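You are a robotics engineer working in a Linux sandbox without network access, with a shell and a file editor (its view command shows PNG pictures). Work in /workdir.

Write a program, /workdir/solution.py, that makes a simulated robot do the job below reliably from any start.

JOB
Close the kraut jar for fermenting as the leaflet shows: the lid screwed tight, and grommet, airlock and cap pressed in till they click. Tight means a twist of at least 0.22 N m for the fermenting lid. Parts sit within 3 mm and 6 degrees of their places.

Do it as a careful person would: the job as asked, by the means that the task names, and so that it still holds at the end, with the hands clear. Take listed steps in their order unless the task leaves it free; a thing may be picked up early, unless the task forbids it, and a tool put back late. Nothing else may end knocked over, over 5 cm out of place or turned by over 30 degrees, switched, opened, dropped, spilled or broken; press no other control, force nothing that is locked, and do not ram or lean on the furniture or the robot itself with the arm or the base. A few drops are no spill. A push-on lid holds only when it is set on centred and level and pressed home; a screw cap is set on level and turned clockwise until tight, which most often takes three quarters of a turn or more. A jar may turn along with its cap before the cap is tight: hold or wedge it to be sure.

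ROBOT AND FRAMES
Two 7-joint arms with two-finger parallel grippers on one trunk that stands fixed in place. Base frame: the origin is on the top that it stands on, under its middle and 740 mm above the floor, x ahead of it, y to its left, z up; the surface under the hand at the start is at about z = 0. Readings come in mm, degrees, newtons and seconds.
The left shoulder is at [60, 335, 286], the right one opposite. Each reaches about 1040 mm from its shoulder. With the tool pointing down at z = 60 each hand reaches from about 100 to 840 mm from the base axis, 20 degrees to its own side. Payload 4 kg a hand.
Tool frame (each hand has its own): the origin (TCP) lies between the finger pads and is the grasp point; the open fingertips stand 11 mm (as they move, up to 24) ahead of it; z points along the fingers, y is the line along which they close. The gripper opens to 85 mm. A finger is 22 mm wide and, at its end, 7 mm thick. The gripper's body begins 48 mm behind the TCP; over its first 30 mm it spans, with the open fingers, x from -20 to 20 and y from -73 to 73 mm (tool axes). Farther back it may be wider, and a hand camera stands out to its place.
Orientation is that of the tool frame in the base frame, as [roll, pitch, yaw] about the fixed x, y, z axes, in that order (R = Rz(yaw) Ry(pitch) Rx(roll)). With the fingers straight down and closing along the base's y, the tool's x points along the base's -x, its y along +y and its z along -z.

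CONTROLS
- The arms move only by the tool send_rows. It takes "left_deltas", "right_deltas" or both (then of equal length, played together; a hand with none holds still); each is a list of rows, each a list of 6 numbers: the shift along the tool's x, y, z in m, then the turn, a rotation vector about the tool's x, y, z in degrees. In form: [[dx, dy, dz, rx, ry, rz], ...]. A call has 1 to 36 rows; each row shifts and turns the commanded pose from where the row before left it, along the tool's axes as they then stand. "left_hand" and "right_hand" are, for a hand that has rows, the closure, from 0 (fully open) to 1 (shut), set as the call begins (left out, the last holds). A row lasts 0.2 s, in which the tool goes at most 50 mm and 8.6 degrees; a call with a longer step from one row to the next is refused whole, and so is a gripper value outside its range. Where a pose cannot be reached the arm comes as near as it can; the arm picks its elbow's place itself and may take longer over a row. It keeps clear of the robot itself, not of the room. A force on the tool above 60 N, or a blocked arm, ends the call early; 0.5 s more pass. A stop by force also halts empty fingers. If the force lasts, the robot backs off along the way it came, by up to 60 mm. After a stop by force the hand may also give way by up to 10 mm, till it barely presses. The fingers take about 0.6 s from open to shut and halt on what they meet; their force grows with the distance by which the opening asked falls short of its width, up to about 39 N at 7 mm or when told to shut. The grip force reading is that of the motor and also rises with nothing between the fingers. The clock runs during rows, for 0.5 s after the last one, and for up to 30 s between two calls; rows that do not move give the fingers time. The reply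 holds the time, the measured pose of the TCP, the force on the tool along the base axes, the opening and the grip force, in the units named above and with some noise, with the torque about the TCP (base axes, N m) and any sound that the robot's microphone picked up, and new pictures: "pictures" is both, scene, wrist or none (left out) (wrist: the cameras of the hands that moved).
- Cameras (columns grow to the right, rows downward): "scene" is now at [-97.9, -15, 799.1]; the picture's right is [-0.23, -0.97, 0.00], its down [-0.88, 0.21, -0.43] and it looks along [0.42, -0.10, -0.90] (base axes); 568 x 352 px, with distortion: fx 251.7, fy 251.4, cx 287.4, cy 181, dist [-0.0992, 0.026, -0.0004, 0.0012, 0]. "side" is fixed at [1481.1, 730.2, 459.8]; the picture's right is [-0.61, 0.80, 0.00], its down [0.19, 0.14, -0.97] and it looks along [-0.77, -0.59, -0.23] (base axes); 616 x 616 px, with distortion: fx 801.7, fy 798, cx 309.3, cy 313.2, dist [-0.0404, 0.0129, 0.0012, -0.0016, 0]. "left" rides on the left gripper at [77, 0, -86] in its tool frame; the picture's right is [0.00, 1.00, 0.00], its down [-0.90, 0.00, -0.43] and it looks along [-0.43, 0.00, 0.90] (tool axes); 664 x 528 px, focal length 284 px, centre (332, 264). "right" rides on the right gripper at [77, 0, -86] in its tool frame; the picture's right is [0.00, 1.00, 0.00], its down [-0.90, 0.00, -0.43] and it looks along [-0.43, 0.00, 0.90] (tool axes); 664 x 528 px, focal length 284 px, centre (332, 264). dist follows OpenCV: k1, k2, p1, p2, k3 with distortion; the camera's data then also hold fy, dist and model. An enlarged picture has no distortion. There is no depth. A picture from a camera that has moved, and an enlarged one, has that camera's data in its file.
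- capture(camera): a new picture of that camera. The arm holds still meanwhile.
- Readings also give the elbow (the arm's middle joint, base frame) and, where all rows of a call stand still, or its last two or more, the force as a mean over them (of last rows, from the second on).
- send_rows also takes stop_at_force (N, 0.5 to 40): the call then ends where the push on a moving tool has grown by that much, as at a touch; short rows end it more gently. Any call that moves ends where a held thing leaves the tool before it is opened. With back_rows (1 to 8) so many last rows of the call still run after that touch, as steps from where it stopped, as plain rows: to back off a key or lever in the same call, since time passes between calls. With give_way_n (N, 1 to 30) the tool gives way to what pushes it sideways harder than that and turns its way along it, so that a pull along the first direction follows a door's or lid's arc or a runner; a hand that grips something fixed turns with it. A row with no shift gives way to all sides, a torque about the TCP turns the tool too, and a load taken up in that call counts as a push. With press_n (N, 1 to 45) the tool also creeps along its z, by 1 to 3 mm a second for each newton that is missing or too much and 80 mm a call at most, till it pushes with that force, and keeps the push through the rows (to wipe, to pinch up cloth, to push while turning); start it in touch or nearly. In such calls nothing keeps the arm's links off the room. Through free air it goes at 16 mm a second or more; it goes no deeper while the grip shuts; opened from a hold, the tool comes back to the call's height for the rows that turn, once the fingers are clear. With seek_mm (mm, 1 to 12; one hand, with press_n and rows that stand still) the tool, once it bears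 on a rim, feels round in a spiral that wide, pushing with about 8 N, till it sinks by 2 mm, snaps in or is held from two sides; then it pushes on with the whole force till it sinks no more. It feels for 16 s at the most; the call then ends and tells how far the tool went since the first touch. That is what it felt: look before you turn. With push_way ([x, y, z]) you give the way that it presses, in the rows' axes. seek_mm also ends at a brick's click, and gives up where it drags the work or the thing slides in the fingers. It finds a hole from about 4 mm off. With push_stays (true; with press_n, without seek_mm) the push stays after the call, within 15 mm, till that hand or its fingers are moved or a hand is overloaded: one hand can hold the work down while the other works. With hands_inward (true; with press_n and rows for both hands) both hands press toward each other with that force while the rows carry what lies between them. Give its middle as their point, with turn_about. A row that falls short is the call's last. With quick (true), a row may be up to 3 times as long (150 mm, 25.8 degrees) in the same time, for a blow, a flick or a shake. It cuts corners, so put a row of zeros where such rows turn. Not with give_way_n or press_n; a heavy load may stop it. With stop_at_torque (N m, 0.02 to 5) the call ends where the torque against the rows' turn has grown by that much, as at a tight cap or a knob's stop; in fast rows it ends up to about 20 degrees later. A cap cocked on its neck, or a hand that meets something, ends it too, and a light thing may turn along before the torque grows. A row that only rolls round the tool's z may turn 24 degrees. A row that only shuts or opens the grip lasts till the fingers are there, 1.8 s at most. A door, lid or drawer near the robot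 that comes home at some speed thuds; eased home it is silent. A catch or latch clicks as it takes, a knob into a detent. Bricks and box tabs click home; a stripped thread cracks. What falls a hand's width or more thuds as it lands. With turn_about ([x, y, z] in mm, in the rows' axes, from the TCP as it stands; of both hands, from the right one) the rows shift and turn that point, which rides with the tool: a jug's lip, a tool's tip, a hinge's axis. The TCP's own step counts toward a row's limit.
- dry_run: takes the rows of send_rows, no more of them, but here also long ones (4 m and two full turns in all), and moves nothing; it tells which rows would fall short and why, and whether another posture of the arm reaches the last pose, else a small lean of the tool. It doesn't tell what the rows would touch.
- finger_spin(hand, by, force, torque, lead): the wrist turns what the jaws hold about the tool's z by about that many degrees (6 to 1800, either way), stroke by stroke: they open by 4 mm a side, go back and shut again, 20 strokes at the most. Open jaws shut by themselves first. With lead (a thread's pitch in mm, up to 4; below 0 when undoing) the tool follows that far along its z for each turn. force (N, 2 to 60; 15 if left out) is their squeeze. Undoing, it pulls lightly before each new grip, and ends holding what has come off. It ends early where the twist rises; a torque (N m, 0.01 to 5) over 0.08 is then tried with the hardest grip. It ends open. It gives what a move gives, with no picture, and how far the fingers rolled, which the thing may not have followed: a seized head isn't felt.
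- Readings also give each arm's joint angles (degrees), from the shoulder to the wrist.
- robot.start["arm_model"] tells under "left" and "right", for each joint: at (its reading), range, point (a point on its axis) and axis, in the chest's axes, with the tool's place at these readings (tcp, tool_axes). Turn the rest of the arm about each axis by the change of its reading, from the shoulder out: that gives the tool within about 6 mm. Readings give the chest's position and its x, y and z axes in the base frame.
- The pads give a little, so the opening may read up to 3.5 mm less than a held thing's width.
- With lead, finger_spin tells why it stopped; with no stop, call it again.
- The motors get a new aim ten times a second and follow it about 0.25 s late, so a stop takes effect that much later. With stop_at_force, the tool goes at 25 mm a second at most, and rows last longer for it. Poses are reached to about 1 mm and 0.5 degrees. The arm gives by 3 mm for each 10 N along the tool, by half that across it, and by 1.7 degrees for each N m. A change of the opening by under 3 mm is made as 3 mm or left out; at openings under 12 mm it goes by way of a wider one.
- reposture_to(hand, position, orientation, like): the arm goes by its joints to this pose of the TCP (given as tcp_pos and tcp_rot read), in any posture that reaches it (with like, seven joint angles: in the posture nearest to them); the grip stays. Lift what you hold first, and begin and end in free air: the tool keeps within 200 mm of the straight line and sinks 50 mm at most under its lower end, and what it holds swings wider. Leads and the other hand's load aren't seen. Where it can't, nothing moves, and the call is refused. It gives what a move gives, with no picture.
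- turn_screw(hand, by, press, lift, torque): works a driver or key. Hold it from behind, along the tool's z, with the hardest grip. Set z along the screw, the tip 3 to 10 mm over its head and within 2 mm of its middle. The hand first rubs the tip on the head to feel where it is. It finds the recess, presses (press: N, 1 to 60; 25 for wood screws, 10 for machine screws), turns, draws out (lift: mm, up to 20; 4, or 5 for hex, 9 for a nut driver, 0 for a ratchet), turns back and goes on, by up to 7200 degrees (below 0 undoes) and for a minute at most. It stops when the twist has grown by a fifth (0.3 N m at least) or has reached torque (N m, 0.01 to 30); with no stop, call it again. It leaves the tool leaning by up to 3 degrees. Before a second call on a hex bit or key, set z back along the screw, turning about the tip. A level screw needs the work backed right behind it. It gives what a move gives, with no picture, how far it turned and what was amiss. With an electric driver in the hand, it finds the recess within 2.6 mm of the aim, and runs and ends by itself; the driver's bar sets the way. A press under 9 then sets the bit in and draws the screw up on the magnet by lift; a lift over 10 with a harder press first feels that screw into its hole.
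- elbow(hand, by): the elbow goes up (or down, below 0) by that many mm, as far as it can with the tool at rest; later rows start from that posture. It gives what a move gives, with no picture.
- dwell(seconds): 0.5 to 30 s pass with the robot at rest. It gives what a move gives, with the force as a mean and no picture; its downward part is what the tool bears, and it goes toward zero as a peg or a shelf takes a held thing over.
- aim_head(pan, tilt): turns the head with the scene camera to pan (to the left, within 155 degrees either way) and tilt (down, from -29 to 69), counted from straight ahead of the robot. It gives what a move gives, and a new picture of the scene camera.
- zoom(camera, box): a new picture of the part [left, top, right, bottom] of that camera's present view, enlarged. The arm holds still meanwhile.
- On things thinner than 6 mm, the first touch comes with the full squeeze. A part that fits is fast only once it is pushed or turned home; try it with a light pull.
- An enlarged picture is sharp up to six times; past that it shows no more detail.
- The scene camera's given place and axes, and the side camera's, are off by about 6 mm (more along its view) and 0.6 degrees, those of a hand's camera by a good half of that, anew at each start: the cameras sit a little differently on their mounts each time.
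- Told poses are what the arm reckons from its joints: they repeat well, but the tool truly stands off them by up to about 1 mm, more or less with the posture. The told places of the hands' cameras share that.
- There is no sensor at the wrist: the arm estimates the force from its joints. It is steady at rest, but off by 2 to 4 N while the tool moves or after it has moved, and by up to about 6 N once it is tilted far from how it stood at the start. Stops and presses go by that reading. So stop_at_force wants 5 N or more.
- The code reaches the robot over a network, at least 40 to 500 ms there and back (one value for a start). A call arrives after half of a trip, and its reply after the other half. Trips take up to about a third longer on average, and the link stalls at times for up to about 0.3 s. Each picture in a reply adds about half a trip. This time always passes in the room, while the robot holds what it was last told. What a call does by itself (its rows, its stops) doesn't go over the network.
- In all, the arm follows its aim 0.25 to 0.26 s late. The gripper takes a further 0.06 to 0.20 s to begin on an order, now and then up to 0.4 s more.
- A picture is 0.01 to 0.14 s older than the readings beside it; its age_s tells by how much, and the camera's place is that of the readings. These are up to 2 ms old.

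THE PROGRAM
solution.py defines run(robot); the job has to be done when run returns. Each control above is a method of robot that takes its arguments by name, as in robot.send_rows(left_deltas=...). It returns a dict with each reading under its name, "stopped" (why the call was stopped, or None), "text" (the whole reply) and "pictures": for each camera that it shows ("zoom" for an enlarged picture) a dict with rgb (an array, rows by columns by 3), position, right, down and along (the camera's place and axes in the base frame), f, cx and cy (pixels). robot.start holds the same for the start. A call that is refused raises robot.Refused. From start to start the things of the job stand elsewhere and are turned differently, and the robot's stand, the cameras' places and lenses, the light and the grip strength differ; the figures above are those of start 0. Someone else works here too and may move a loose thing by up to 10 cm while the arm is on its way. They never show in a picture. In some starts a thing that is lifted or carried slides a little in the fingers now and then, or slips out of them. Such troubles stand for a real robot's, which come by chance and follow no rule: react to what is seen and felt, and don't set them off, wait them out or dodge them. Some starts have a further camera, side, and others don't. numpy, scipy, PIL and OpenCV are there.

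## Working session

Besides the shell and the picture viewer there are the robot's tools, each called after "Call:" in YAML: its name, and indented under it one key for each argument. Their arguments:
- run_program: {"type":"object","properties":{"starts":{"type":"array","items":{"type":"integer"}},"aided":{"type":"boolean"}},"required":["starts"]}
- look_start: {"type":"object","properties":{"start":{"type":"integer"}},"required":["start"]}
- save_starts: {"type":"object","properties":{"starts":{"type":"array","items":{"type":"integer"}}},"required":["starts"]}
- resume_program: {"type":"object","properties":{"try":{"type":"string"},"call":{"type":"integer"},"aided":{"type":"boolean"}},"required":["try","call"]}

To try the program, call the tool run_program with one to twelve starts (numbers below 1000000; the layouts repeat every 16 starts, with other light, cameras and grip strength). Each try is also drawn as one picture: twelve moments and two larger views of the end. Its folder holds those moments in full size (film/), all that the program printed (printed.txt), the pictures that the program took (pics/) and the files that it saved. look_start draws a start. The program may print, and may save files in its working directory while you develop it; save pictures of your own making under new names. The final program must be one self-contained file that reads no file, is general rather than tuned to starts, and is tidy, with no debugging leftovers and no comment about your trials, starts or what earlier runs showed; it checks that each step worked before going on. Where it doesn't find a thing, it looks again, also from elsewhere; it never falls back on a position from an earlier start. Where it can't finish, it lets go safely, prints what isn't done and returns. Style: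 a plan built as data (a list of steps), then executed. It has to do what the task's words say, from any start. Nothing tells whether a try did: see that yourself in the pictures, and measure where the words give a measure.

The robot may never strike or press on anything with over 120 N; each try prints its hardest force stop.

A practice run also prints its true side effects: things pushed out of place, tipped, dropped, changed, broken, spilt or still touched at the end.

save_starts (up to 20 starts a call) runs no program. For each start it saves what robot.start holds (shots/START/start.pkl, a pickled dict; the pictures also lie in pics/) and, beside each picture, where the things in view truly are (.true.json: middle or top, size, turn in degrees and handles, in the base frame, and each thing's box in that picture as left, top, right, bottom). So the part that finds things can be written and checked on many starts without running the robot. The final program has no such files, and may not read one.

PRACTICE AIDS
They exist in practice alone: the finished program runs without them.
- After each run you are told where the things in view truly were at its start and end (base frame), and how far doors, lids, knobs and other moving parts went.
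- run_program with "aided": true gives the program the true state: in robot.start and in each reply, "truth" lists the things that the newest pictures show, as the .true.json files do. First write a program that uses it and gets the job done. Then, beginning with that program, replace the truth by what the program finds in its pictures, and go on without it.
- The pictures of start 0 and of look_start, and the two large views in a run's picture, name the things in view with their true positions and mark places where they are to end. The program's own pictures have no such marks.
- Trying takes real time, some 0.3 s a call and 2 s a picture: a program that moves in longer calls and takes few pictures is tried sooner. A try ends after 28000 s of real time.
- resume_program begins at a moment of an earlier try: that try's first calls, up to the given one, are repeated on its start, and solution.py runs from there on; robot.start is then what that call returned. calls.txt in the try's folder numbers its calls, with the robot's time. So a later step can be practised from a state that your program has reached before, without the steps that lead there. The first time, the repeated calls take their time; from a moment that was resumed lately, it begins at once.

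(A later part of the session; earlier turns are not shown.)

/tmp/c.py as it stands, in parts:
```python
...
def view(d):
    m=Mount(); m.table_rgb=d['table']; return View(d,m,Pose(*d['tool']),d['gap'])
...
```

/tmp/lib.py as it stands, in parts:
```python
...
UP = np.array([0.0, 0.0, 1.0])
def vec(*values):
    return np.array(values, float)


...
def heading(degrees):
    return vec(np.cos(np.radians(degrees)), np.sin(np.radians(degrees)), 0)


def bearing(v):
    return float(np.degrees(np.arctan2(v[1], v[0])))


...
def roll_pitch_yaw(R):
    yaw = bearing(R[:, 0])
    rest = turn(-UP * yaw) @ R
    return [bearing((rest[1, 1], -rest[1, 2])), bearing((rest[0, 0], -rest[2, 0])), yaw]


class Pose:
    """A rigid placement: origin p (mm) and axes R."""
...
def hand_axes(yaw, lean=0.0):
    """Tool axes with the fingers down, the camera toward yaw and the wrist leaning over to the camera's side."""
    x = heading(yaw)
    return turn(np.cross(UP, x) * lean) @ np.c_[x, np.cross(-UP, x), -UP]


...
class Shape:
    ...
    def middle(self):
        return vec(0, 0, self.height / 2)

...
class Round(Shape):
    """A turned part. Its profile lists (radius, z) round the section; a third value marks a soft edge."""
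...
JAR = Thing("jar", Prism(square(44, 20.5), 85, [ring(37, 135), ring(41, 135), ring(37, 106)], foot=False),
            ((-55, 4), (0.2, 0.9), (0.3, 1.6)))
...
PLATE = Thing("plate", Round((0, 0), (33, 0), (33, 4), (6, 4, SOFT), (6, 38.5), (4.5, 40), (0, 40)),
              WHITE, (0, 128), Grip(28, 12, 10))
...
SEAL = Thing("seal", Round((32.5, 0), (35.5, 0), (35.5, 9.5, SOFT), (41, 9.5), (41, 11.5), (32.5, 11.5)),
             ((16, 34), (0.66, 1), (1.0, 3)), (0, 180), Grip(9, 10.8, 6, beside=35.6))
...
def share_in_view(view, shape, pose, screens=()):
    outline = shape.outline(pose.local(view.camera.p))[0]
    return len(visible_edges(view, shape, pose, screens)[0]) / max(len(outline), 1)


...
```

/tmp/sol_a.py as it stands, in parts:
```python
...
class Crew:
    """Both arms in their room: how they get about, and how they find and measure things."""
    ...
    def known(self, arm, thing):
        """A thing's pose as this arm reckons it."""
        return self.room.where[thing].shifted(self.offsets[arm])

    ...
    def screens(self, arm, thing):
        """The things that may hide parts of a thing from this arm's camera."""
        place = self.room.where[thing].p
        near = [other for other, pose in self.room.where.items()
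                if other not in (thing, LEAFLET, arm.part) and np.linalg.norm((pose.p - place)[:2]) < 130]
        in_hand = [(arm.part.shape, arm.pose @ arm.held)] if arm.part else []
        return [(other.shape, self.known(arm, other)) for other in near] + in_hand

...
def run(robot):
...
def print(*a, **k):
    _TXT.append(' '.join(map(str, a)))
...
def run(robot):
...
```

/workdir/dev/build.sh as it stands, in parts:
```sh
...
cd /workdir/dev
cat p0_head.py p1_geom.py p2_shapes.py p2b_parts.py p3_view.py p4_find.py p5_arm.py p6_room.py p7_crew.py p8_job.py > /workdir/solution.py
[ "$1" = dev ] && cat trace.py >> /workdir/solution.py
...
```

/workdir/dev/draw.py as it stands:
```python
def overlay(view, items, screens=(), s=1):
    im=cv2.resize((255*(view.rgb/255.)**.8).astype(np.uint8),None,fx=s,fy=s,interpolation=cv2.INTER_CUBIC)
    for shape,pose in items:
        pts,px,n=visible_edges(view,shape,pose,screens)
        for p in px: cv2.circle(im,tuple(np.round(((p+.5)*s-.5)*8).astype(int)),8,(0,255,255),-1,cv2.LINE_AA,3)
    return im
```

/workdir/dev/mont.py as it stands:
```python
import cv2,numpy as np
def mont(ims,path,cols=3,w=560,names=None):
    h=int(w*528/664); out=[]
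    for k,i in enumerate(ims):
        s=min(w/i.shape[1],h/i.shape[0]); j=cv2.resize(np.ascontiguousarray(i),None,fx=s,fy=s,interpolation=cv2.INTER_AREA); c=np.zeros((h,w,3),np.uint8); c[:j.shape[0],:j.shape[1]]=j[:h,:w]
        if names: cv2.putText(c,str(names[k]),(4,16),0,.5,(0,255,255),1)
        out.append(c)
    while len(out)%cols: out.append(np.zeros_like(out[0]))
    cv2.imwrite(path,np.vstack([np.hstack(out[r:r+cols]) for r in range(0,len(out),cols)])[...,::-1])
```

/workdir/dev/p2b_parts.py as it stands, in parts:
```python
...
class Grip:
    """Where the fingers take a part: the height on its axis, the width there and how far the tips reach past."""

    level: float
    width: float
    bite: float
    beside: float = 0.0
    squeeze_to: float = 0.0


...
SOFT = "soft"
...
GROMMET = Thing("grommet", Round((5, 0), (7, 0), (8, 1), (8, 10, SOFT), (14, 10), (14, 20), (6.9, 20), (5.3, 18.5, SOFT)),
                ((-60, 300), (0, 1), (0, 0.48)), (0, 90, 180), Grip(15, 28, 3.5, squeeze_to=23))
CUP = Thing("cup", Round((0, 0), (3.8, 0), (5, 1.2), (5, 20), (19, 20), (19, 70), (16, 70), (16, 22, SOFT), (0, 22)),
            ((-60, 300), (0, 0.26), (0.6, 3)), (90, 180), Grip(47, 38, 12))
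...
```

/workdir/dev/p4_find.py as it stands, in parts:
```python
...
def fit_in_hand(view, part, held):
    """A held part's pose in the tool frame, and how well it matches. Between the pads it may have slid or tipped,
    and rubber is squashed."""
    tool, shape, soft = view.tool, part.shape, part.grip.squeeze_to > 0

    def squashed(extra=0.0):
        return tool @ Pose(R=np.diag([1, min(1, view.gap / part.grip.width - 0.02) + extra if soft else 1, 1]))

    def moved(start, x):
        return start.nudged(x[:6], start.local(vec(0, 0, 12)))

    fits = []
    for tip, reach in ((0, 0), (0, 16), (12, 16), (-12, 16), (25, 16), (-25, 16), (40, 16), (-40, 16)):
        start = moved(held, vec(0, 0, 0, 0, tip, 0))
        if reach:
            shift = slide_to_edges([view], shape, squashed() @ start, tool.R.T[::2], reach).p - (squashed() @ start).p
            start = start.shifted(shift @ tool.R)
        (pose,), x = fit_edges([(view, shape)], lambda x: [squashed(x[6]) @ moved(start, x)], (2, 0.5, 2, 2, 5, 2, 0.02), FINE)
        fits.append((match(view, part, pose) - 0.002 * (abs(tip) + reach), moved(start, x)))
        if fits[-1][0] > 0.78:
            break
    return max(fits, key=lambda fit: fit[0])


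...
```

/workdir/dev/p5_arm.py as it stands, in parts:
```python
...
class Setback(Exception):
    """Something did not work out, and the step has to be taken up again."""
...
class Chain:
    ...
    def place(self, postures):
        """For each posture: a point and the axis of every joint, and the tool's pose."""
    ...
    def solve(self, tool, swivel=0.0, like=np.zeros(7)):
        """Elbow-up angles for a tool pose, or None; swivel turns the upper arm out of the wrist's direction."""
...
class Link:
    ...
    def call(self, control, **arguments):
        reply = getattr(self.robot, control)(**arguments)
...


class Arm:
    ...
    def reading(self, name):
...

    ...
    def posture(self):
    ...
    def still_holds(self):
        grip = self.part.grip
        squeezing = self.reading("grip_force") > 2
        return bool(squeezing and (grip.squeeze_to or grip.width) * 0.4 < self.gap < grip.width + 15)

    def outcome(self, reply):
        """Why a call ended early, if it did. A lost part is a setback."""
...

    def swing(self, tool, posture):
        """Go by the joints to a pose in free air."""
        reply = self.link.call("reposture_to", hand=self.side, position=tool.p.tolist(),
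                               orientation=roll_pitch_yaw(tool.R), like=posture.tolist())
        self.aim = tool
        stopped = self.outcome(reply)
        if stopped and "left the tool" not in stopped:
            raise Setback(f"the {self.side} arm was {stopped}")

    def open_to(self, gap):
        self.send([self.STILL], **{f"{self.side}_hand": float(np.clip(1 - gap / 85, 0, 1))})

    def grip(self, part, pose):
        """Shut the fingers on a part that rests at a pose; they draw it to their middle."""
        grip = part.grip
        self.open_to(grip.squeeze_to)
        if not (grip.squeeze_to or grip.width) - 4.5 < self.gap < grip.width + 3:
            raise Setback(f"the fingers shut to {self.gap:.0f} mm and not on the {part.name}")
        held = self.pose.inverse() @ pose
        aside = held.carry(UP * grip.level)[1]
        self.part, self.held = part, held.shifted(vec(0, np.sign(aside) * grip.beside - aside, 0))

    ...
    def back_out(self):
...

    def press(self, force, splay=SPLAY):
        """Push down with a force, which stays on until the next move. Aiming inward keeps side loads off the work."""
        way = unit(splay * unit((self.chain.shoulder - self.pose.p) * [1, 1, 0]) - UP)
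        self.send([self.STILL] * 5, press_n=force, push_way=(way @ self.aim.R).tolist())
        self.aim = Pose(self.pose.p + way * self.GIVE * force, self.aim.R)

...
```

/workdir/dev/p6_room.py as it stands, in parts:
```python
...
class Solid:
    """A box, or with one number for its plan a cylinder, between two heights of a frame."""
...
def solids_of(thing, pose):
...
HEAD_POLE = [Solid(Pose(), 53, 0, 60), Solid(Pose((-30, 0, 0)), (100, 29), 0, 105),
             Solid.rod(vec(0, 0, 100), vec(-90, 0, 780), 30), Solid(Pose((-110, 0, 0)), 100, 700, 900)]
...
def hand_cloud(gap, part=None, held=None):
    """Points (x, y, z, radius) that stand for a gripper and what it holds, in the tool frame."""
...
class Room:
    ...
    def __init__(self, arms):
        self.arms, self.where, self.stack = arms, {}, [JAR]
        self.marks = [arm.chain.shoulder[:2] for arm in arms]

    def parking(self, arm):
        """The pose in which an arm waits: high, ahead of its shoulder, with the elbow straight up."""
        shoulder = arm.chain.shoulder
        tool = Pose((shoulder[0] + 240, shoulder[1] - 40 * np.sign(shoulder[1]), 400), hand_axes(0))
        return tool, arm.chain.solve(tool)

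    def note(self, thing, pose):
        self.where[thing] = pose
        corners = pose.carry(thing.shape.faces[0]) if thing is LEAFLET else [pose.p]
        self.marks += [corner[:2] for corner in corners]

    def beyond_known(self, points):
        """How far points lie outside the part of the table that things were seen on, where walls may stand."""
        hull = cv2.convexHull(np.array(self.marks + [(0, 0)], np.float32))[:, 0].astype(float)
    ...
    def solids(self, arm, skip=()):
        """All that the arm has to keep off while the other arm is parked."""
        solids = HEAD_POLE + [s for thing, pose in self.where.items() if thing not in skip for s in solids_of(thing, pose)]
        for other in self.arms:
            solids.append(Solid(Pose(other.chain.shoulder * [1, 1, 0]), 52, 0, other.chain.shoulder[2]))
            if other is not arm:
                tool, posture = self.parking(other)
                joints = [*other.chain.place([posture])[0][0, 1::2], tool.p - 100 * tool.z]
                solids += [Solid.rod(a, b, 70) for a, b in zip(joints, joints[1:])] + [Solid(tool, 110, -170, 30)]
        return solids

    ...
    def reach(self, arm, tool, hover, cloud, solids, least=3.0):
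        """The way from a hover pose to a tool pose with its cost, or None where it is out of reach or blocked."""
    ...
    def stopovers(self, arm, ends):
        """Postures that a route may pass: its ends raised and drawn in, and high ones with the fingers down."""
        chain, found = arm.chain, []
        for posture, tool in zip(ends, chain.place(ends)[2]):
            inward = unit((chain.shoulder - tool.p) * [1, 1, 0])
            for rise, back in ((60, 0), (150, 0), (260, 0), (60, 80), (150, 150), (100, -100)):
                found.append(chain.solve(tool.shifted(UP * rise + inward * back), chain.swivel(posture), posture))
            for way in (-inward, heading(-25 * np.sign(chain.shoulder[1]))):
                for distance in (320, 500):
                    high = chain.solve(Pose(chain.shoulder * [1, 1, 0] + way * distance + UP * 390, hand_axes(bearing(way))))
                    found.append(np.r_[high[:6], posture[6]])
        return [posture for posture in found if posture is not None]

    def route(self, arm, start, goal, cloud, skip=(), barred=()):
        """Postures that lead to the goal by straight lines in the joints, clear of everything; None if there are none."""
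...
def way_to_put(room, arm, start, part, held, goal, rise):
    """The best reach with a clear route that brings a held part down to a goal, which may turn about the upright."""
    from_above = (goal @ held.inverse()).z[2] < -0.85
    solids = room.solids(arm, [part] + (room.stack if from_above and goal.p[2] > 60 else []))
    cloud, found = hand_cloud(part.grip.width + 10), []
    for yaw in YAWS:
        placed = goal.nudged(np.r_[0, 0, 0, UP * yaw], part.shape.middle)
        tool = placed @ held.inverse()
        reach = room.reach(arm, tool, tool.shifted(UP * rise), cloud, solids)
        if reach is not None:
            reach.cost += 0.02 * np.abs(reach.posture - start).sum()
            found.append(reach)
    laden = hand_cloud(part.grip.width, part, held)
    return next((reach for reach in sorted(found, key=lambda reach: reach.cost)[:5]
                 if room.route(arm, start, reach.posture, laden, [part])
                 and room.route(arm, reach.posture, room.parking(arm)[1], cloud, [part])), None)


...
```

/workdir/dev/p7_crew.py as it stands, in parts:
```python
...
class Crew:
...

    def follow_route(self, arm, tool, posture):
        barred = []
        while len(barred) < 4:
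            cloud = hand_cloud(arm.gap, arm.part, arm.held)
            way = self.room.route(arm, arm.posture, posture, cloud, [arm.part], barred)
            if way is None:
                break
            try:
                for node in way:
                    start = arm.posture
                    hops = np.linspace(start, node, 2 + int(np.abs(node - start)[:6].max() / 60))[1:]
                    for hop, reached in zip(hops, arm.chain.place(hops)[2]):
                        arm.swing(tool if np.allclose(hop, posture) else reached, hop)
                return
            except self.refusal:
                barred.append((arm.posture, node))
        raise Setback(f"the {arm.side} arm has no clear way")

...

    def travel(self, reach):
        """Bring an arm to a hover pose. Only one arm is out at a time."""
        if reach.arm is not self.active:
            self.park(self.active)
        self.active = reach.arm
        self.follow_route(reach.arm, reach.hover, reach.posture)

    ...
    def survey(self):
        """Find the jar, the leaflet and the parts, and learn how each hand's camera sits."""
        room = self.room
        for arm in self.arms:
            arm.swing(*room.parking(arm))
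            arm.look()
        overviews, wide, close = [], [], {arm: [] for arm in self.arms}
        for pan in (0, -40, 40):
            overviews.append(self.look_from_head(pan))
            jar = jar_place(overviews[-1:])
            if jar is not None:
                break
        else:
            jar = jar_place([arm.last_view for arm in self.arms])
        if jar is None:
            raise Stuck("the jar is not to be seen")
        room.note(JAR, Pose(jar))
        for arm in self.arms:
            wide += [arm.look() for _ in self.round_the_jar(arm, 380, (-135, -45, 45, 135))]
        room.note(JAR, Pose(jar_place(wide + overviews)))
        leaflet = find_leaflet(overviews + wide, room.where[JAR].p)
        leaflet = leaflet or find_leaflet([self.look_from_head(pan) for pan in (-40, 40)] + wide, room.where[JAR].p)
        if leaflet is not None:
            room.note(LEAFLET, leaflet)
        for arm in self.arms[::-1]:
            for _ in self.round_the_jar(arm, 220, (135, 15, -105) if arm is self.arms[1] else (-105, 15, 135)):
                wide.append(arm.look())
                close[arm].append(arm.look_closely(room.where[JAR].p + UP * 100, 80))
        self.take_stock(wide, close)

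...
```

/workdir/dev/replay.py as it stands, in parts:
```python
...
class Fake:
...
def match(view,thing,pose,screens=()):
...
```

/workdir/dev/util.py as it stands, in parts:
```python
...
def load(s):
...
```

```bash
cd /workdir/dev; python - <<'E'
import re
def sub(f,a,b,n=1):
    s=open(f).read(); assert s.count(a)>=1,(f,a); assert n!=1 or s.count(a)==1,(f,a,s.count(a)); open(f,'w').write(s.replace(a,b))
# parts
sub('p2b_parts.py','''    """Where the fingers take a part: the height on its axis, the width there and how far the tips reach past."""
''','''    """Where the fingers take a part: the height on its axis, the width there and how far the tips reach past.
    A ring is taken by its wall, beside the axis, and rubber squashes between the pads."""
''')
sub('p2b_parts.py','    squeeze_to: float = 0.0\n','    squashes: float = 0.0\n')
sub('p2b_parts.py','squeeze_to=23','squashes=10')
sub('p2b_parts.py','''Round((0, 0), (3.8, 0), (5, 1.2), (5, 20), (19, 20), (19, 70), (16, 70), (16, 22, SOFT), (0, 22)),''',
'''Round((0, 0), (3.8, 0), (5, 1.2), (5, 20), (19, 20), (19, 69.2), (18.2, 70, SOFT), (16.8, 70, SOFT),
                         (16, 69.2), (16, 23), (5, 23), (5, 62), (3.5, 63.5, SOFT), (0, 63.5)),''')
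sub('p4_find.py','''    tool, shape, soft = view.tool, part.shape, part.grip.squeeze_to > 0
''','''    tool, shape, soft = view.tool, part.shape, part.grip.squashes > 0
''')
sub('p4_find.py','''    for tip, reach in ((0, 0), (0, 16), (12, 16), (-12, 16), (25, 16), (-25, 16), (40, 16), (-40, 16)):''',
'''    for tip, reach in [(0, 0)] + [(tip, 16) for tip in (0, 6, -6, 14, -14, 25, -25, 40, -40)]:''')
# arm
sub('p5_arm.py','''        grip = self.part.grip
        squeezing = self.reading("grip_force") > 2
        return bool(squeezing and (grip.squeeze_to or grip.width) * 0.4 < self.gap < grip.width + 15)
''','''        width = self.part.grip.width
        return self.reading("grip_force") > 2 and 0.4 * width < self.gap < width + 15
''')
s=open('p5_arm.py').read()
i=s.index('    def swing('); j=s.index('    def open_to(')
s=s[:i]+'''    def swing(self, posture, tool=None):
        """Go straight in the joints to a posture in free air, and tell whether the robot allowed it.
        Short hops keep it from taking ways of its own."""
        for strides in [(35,) * 6 + (50,)] * bool(self.part) or [(60,) * 6 + (360,)], (12,) * 6 + (25,):
            hops = np.linspace(self.posture, posture, 2 + int((np.abs(posture - self.posture) / strides).max()))[1:]
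            tools = self.chain.place(hops)[2]
            try:
                for hop, pose in zip(hops, tools[:-1] + [tool or tools[-1]]):
                    reply = self.link.call("reposture_to", hand=self.side, position=pose.p.tolist(),
                                           orientation=roll_pitch_yaw(pose.R), like=hop.tolist())
                    self.aim = pose
                    stopped = self.outcome(reply)
                    if stopped and "left the tool" not in stopped:
                        raise Setback(f"the {self.side} arm was {stopped}")
                return True
            except self.link.robot.Refused:
                continue
        return False

'''+s[j:]
s=s.replace('''        for strides in [(35,) * 6 + (50,)] * bool(self.part) or [(60,) * 6 + (360,)], (12,) * 6 + (25,):
            hops = np.linspace(self.posture, posture, 2 + int((np.abs(posture - self.posture) / strides).max()))[1:]
''','''        for stride in (35 if self.part else 60, 12):
            change = np.abs(posture - self.posture) * np.r_[np.ones(6), 0.7 if self.part else 0.2]
            hops = np.linspace(self.posture, posture, 2 + int(change.max() / stride))[1:]
''')
open('p5_arm.py','w').write(s)
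sub('p5_arm.py','''        self.open_to(grip.squeeze_to)
        if not (grip.squeeze_to or grip.width) - 4.5 < self.gap < grip.width + 3:''','''        self.open_to(0)
        if not grip.width - grip.squashes - 4.5 < self.gap < grip.width + 3:''')
sub('p5_arm.py','''    def press(self, force, splay=SPLAY):''','''    def press(self, force, splay=SPLAY, **options):''')
sub('p5_arm.py','''push_way=(way @ self.aim.R).tolist())''','''push_way=(way @ self.aim.R).tolist(), **options)''')
# room
sub('p6_room.py','''        self.marks = [arm.chain.shoulder[:2] for arm in arms]

    def parking(self, arm):
        """The pose in which an arm waits: high, ahead of its shoulder, with the elbow straight up."""
        shoulder = arm.chain.shoulder
        tool = Pose((shoulder[0] + 240, shoulder[1] - 40 * np.sign(shoulder[1]), 400), hand_axes(0))
        return tool, arm.chain.solve(tool)
''','''        self.marks = [arm.chain.shoulder[:2] for arm in arms]
        # Walls and shelves may stand anywhere above the elbows and outside the shoulders.
        self.bounds = [Solid(Pose(), (2000, 2000), 800, 1500)]
        self.bounds += [Solid(Pose((0, y + 305 * np.sign(y), 0)), (420, 200), 0, 1500) for _, y in self.marks]

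    @staticmethod
    def aloft(arm, distance, inward):
        """The posture with the elbow up and the hand high, this far from the shoulder and turned toward the middle."""
        shoulder = arm.chain.shoulder
        yaw = -inward * np.sign(shoulder[1])
        return arm.chain.solve(Pose(shoulder * [1, 1, 0] + heading(yaw) * distance + UP * 400, hand_axes(yaw)))

    def parking(self, arm):
        return self.aloft(arm, 245, 10)
''')
sub('p6_room.py','''        solids = HEAD_POLE + [s for thing, pose in self.where.items() if thing not in skip for s in solids_of(thing, pose)]
''','''        solids = HEAD_POLE + self.bounds
        solids += [solid for thing, pose in self.where.items() if thing not in skip for solid in solids_of(thing, pose)]
''')
sub('p6_room.py','''                tool, posture = self.parking(other)
                joints = [*other.chain.place([posture])[0][0, 1::2], tool.p - 100 * tool.z]
''','''                (points,), _, (tool,) = other.chain.place([self.parking(other)])
                joints = [*points[1::2], tool.p - 100 * tool.z]
''')
sub('p6_room.py','''        chain, found = arm.chain, []
''','''        chain, found = arm.chain, [self.parking(arm)]
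''')
sub('p6_room.py','''            for way in (-inward, heading(-25 * np.sign(chain.shoulder[1]))):
                for distance in (320, 500):
                    high = chain.solve(Pose(chain.shoulder * [1, 1, 0] + way * distance + UP * 390, hand_axes(bearing(way))))
                    found.append(np.r_[high[:6], posture[6]])
''','''            for distance, turned in product((320, 500), (-bearing(-inward) * np.sign(chain.shoulder[1]), 25)):
                found.append(np.r_[self.aloft(arm, distance, turned)[:6], posture[6]])
''')
sub('p6_room.py','room.parking(arm)[1], cloud','room.parking(arm), cloud')
# crew
s=open('p7_crew.py').read()
i=s.index('    def follow_route('); j=s.index('    def travel(')
s=s[:i]+'''    def follow_route(self, arm, posture, tool=None):
        barred = []
        while len(barred) < 4:
            way = self.room.route(arm, arm.posture, posture, hand_cloud(arm.gap, arm.part, arm.held), [arm.part], barred)
            if way is None:
                break
            for node in way:
                if not arm.swing(node, tool if node is posture else None):
                    barred.append((arm.posture, node))
                    break
            else:
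                return
        raise Setback(f"the {arm.side} arm has no clear way")

    def park(self, arm):
        if np.abs(arm.posture - self.room.parking(arm)).max() > 5:
            arm.back_out()
            self.follow_route(arm, self.room.parking(arm))

'''+s[j:]
open('p7_crew.py','w').write(s)
sub('p7_crew.py','self.follow_route(reach.arm, reach.hover, reach.posture)','self.follow_route(reach.arm, reach.posture, reach.hover)')
sub('p7_crew.py','''            arm.swing(*room.parking(arm))
''','''            arm.swing(room.aloft(arm, 470, 20))  # the elbow goes inward first, clear of what is beside the robot
            arm.swing(room.parking(arm))
''')
E
grep -n "squeeze_to\|parking" p*.py
```

```text
p6_room.py:96:    def parking(self, arm):
p6_room.py:118:                (points,), _, (tool,) = other.chain.place([self.parking(other)])
p6_room.py:163:        chain, found = arm.chain, [self.parking(arm)]
p6_room.py:260:                 and room.route(arm, reach.posture, room.parking(arm), cloud, [part])), None)
p7_crew.py:29:        if np.abs(arm.posture - self.room.parking(arm)).max() > 5:
p7_crew.py:31:            self.follow_route(arm, self.room.parking(arm))
p7_crew.py:77:            arm.swing(room.parking(arm))
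```

```bash
cd /workdir; cat > /tmp/pl.py <<'E'
import sys,pickle
src=open('/workdir/dev/replay.py').read().split('F=Fake()')[0]; RUN=sys.argv[1]; sys.argv=[sys.argv[0],RUN,'175']
exec(src)
F=Fake(); _fr=fit_raised; VS=[]
def fit_raised(views,shape,*a,**k):
    if len(views)==2: VS[:]=views
    return _fr(views,shape,*a,**k)
_in=Crew.inspect; OUT=[]; IM=[]
def inspect(s,part,ledges):
    r=_in(s,part,ledges)
    if part is SEAL:
        arm=s.active; sc=s.screens(arm,PLATE); st=s.known(arm,PLATE)
        for name,start,reach in (('here',st,5),('r10',Pose(vec(*st.p[:2],85)),10),('off7',Pose(vec(st.p[0]+5,st.p[1]-5,85)),10)):
            fit=_fr(VS,PLATE.shape,start,sc,reach=reach)
            OUT.append('%s %d %s share %s match %s from jar %s z %.1f'%(RUN,F.i,name,[round(share_in_view(v,PLATE.shape,fit,sc),2) for v in VS],[round(match(v,PLATE,fit,sc),2) for v in VS],(fit.p-s.known(arm,JAR).p)[:2],fit.p[2]))
        IM[:]=[overlay(v,[(PLATE.shape,fit)],sc) for v in VS]
    return r
Crew.inspect=inspect
import io,contextlib
with contextlib.redirect_stdout(io.StringIO()):
    try: run(F)
    except End: pass
_b.print('\n'.join(OUT)); pickle.dump(IM,open(f'/tmp/im_{RUN}.pkl','wb'))
E
(python /tmp/pl.py 029_start4 & python /tmp/pl.py 029_start3; wait); python - <<'E'
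import pickle
exec(open('/workdir/dev/mont.py').read())
mont([i for r in ('029_start4','029_start3') for i in pickle.load(open(f'/tmp/im_{r}.pkl','rb'))],'/tmp/a.png',4,480)
E
```

```text
029_start4 153 here share [0.68, 0.68] match [0.59, 0.68] from jar [0.1 1. ] z 85.2
029_start4 153 r10 share [0.68, 0.68] match [0.59, 0.68] from jar [0.1 1. ] z 85.2
029_start4 153 off7 share [0.68, 0.68] match [0.59, 0.68] from jar [0.1 1. ] z 85.2
029_start4 169 here share [0.67, 0.68] match [0.3, 0.0] from jar [-2.3 -2.5] z 85.5
029_start4 169 r10 share [0.67, 0.68] match [0.3, 0.0] from jar [-2.3 -2.5] z 85.5
029_start4 169 off7 share [0.67, 0.68] match [0.31, 0.0] from jar [-2.3 -2.5] z 85.5
029_start3 128 here share [0.59, 0.59] match [0.84, 0.63] from jar [-0.5 -1.1] z 83.0
029_start3 128 r10 share [0.59, 0.59] match [0.84, 0.63] from jar [-0.5 -1.1] z 83.0
029_start3 128 off7 share [0.59, 0.59] match [0.84, 0.63] from jar [-0.5 -1.1] z 83.0
029_start3 145 here share [0.58, 0.56] match [0.53, 0.83] from jar [-0.1 -0.9] z 83.2
029_start3 145 r10 share [0.58, 0.56] match [0.53, 0.83] from jar [-0.1 -0.9] z 83.2
029_start3 145 off7 share [0.58, 0.56] match [0.53, 0.83] from jar [-0.1 -0.9] z 83.2
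```

View /tmp/a.png

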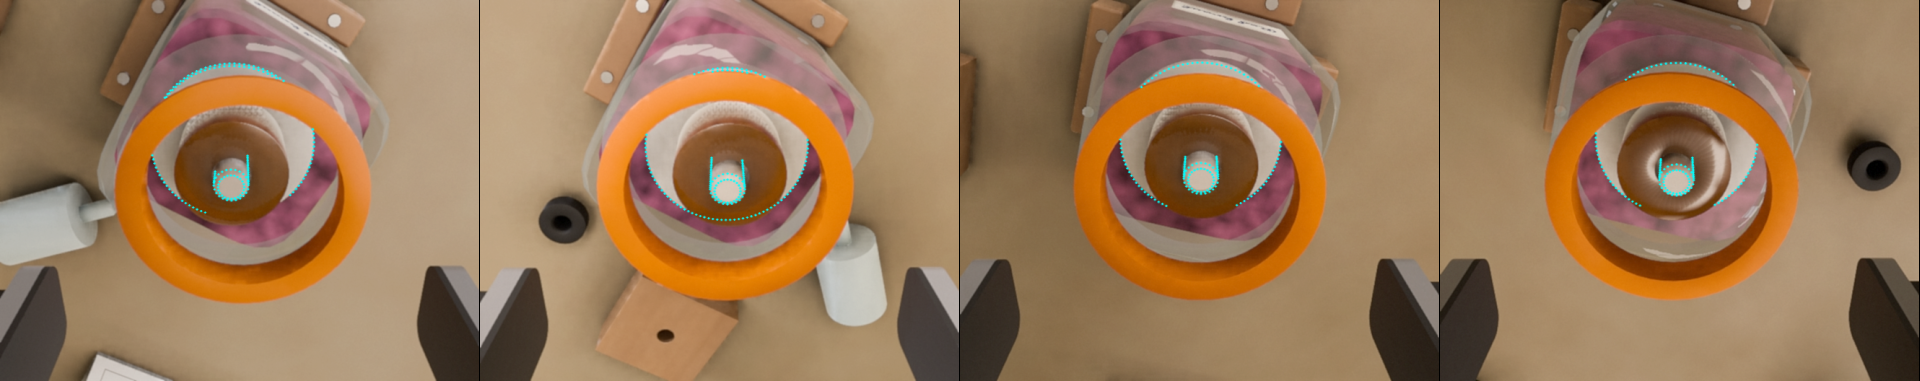

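```bash
cd /workdir; wc -l dev/p*.py; cat dev/build.sh
```

```text
   17 dev/p0_head.py
   88 dev/p1_geom.py
  132 dev/p2_shapes.py
   56 dev/p2b_parts.py
  255 dev/p3_view.py
  224 dev/p4_find.py
  206 dev/p5_arm.py
  272 dev/p6_room.py
  213 dev/p7_crew.py
  353 dev/p8_job.py
 1816 total
#!/bin/sh
# usage: build.sh [dev]
cd /workdir/dev
cat p0_head.py p1_geom.py p2_shapes.py p2b_parts.py p3_view.py p4_find.py p5_arm.py p6_room.py p7_crew.py p8_job.py > /workdir/solution.py
[ "$1" = dev ] && cat trace.py >> /workdir/solution.py
python -m py_compile /workdir/solution.py && wc -l /workdir/solution.py
```

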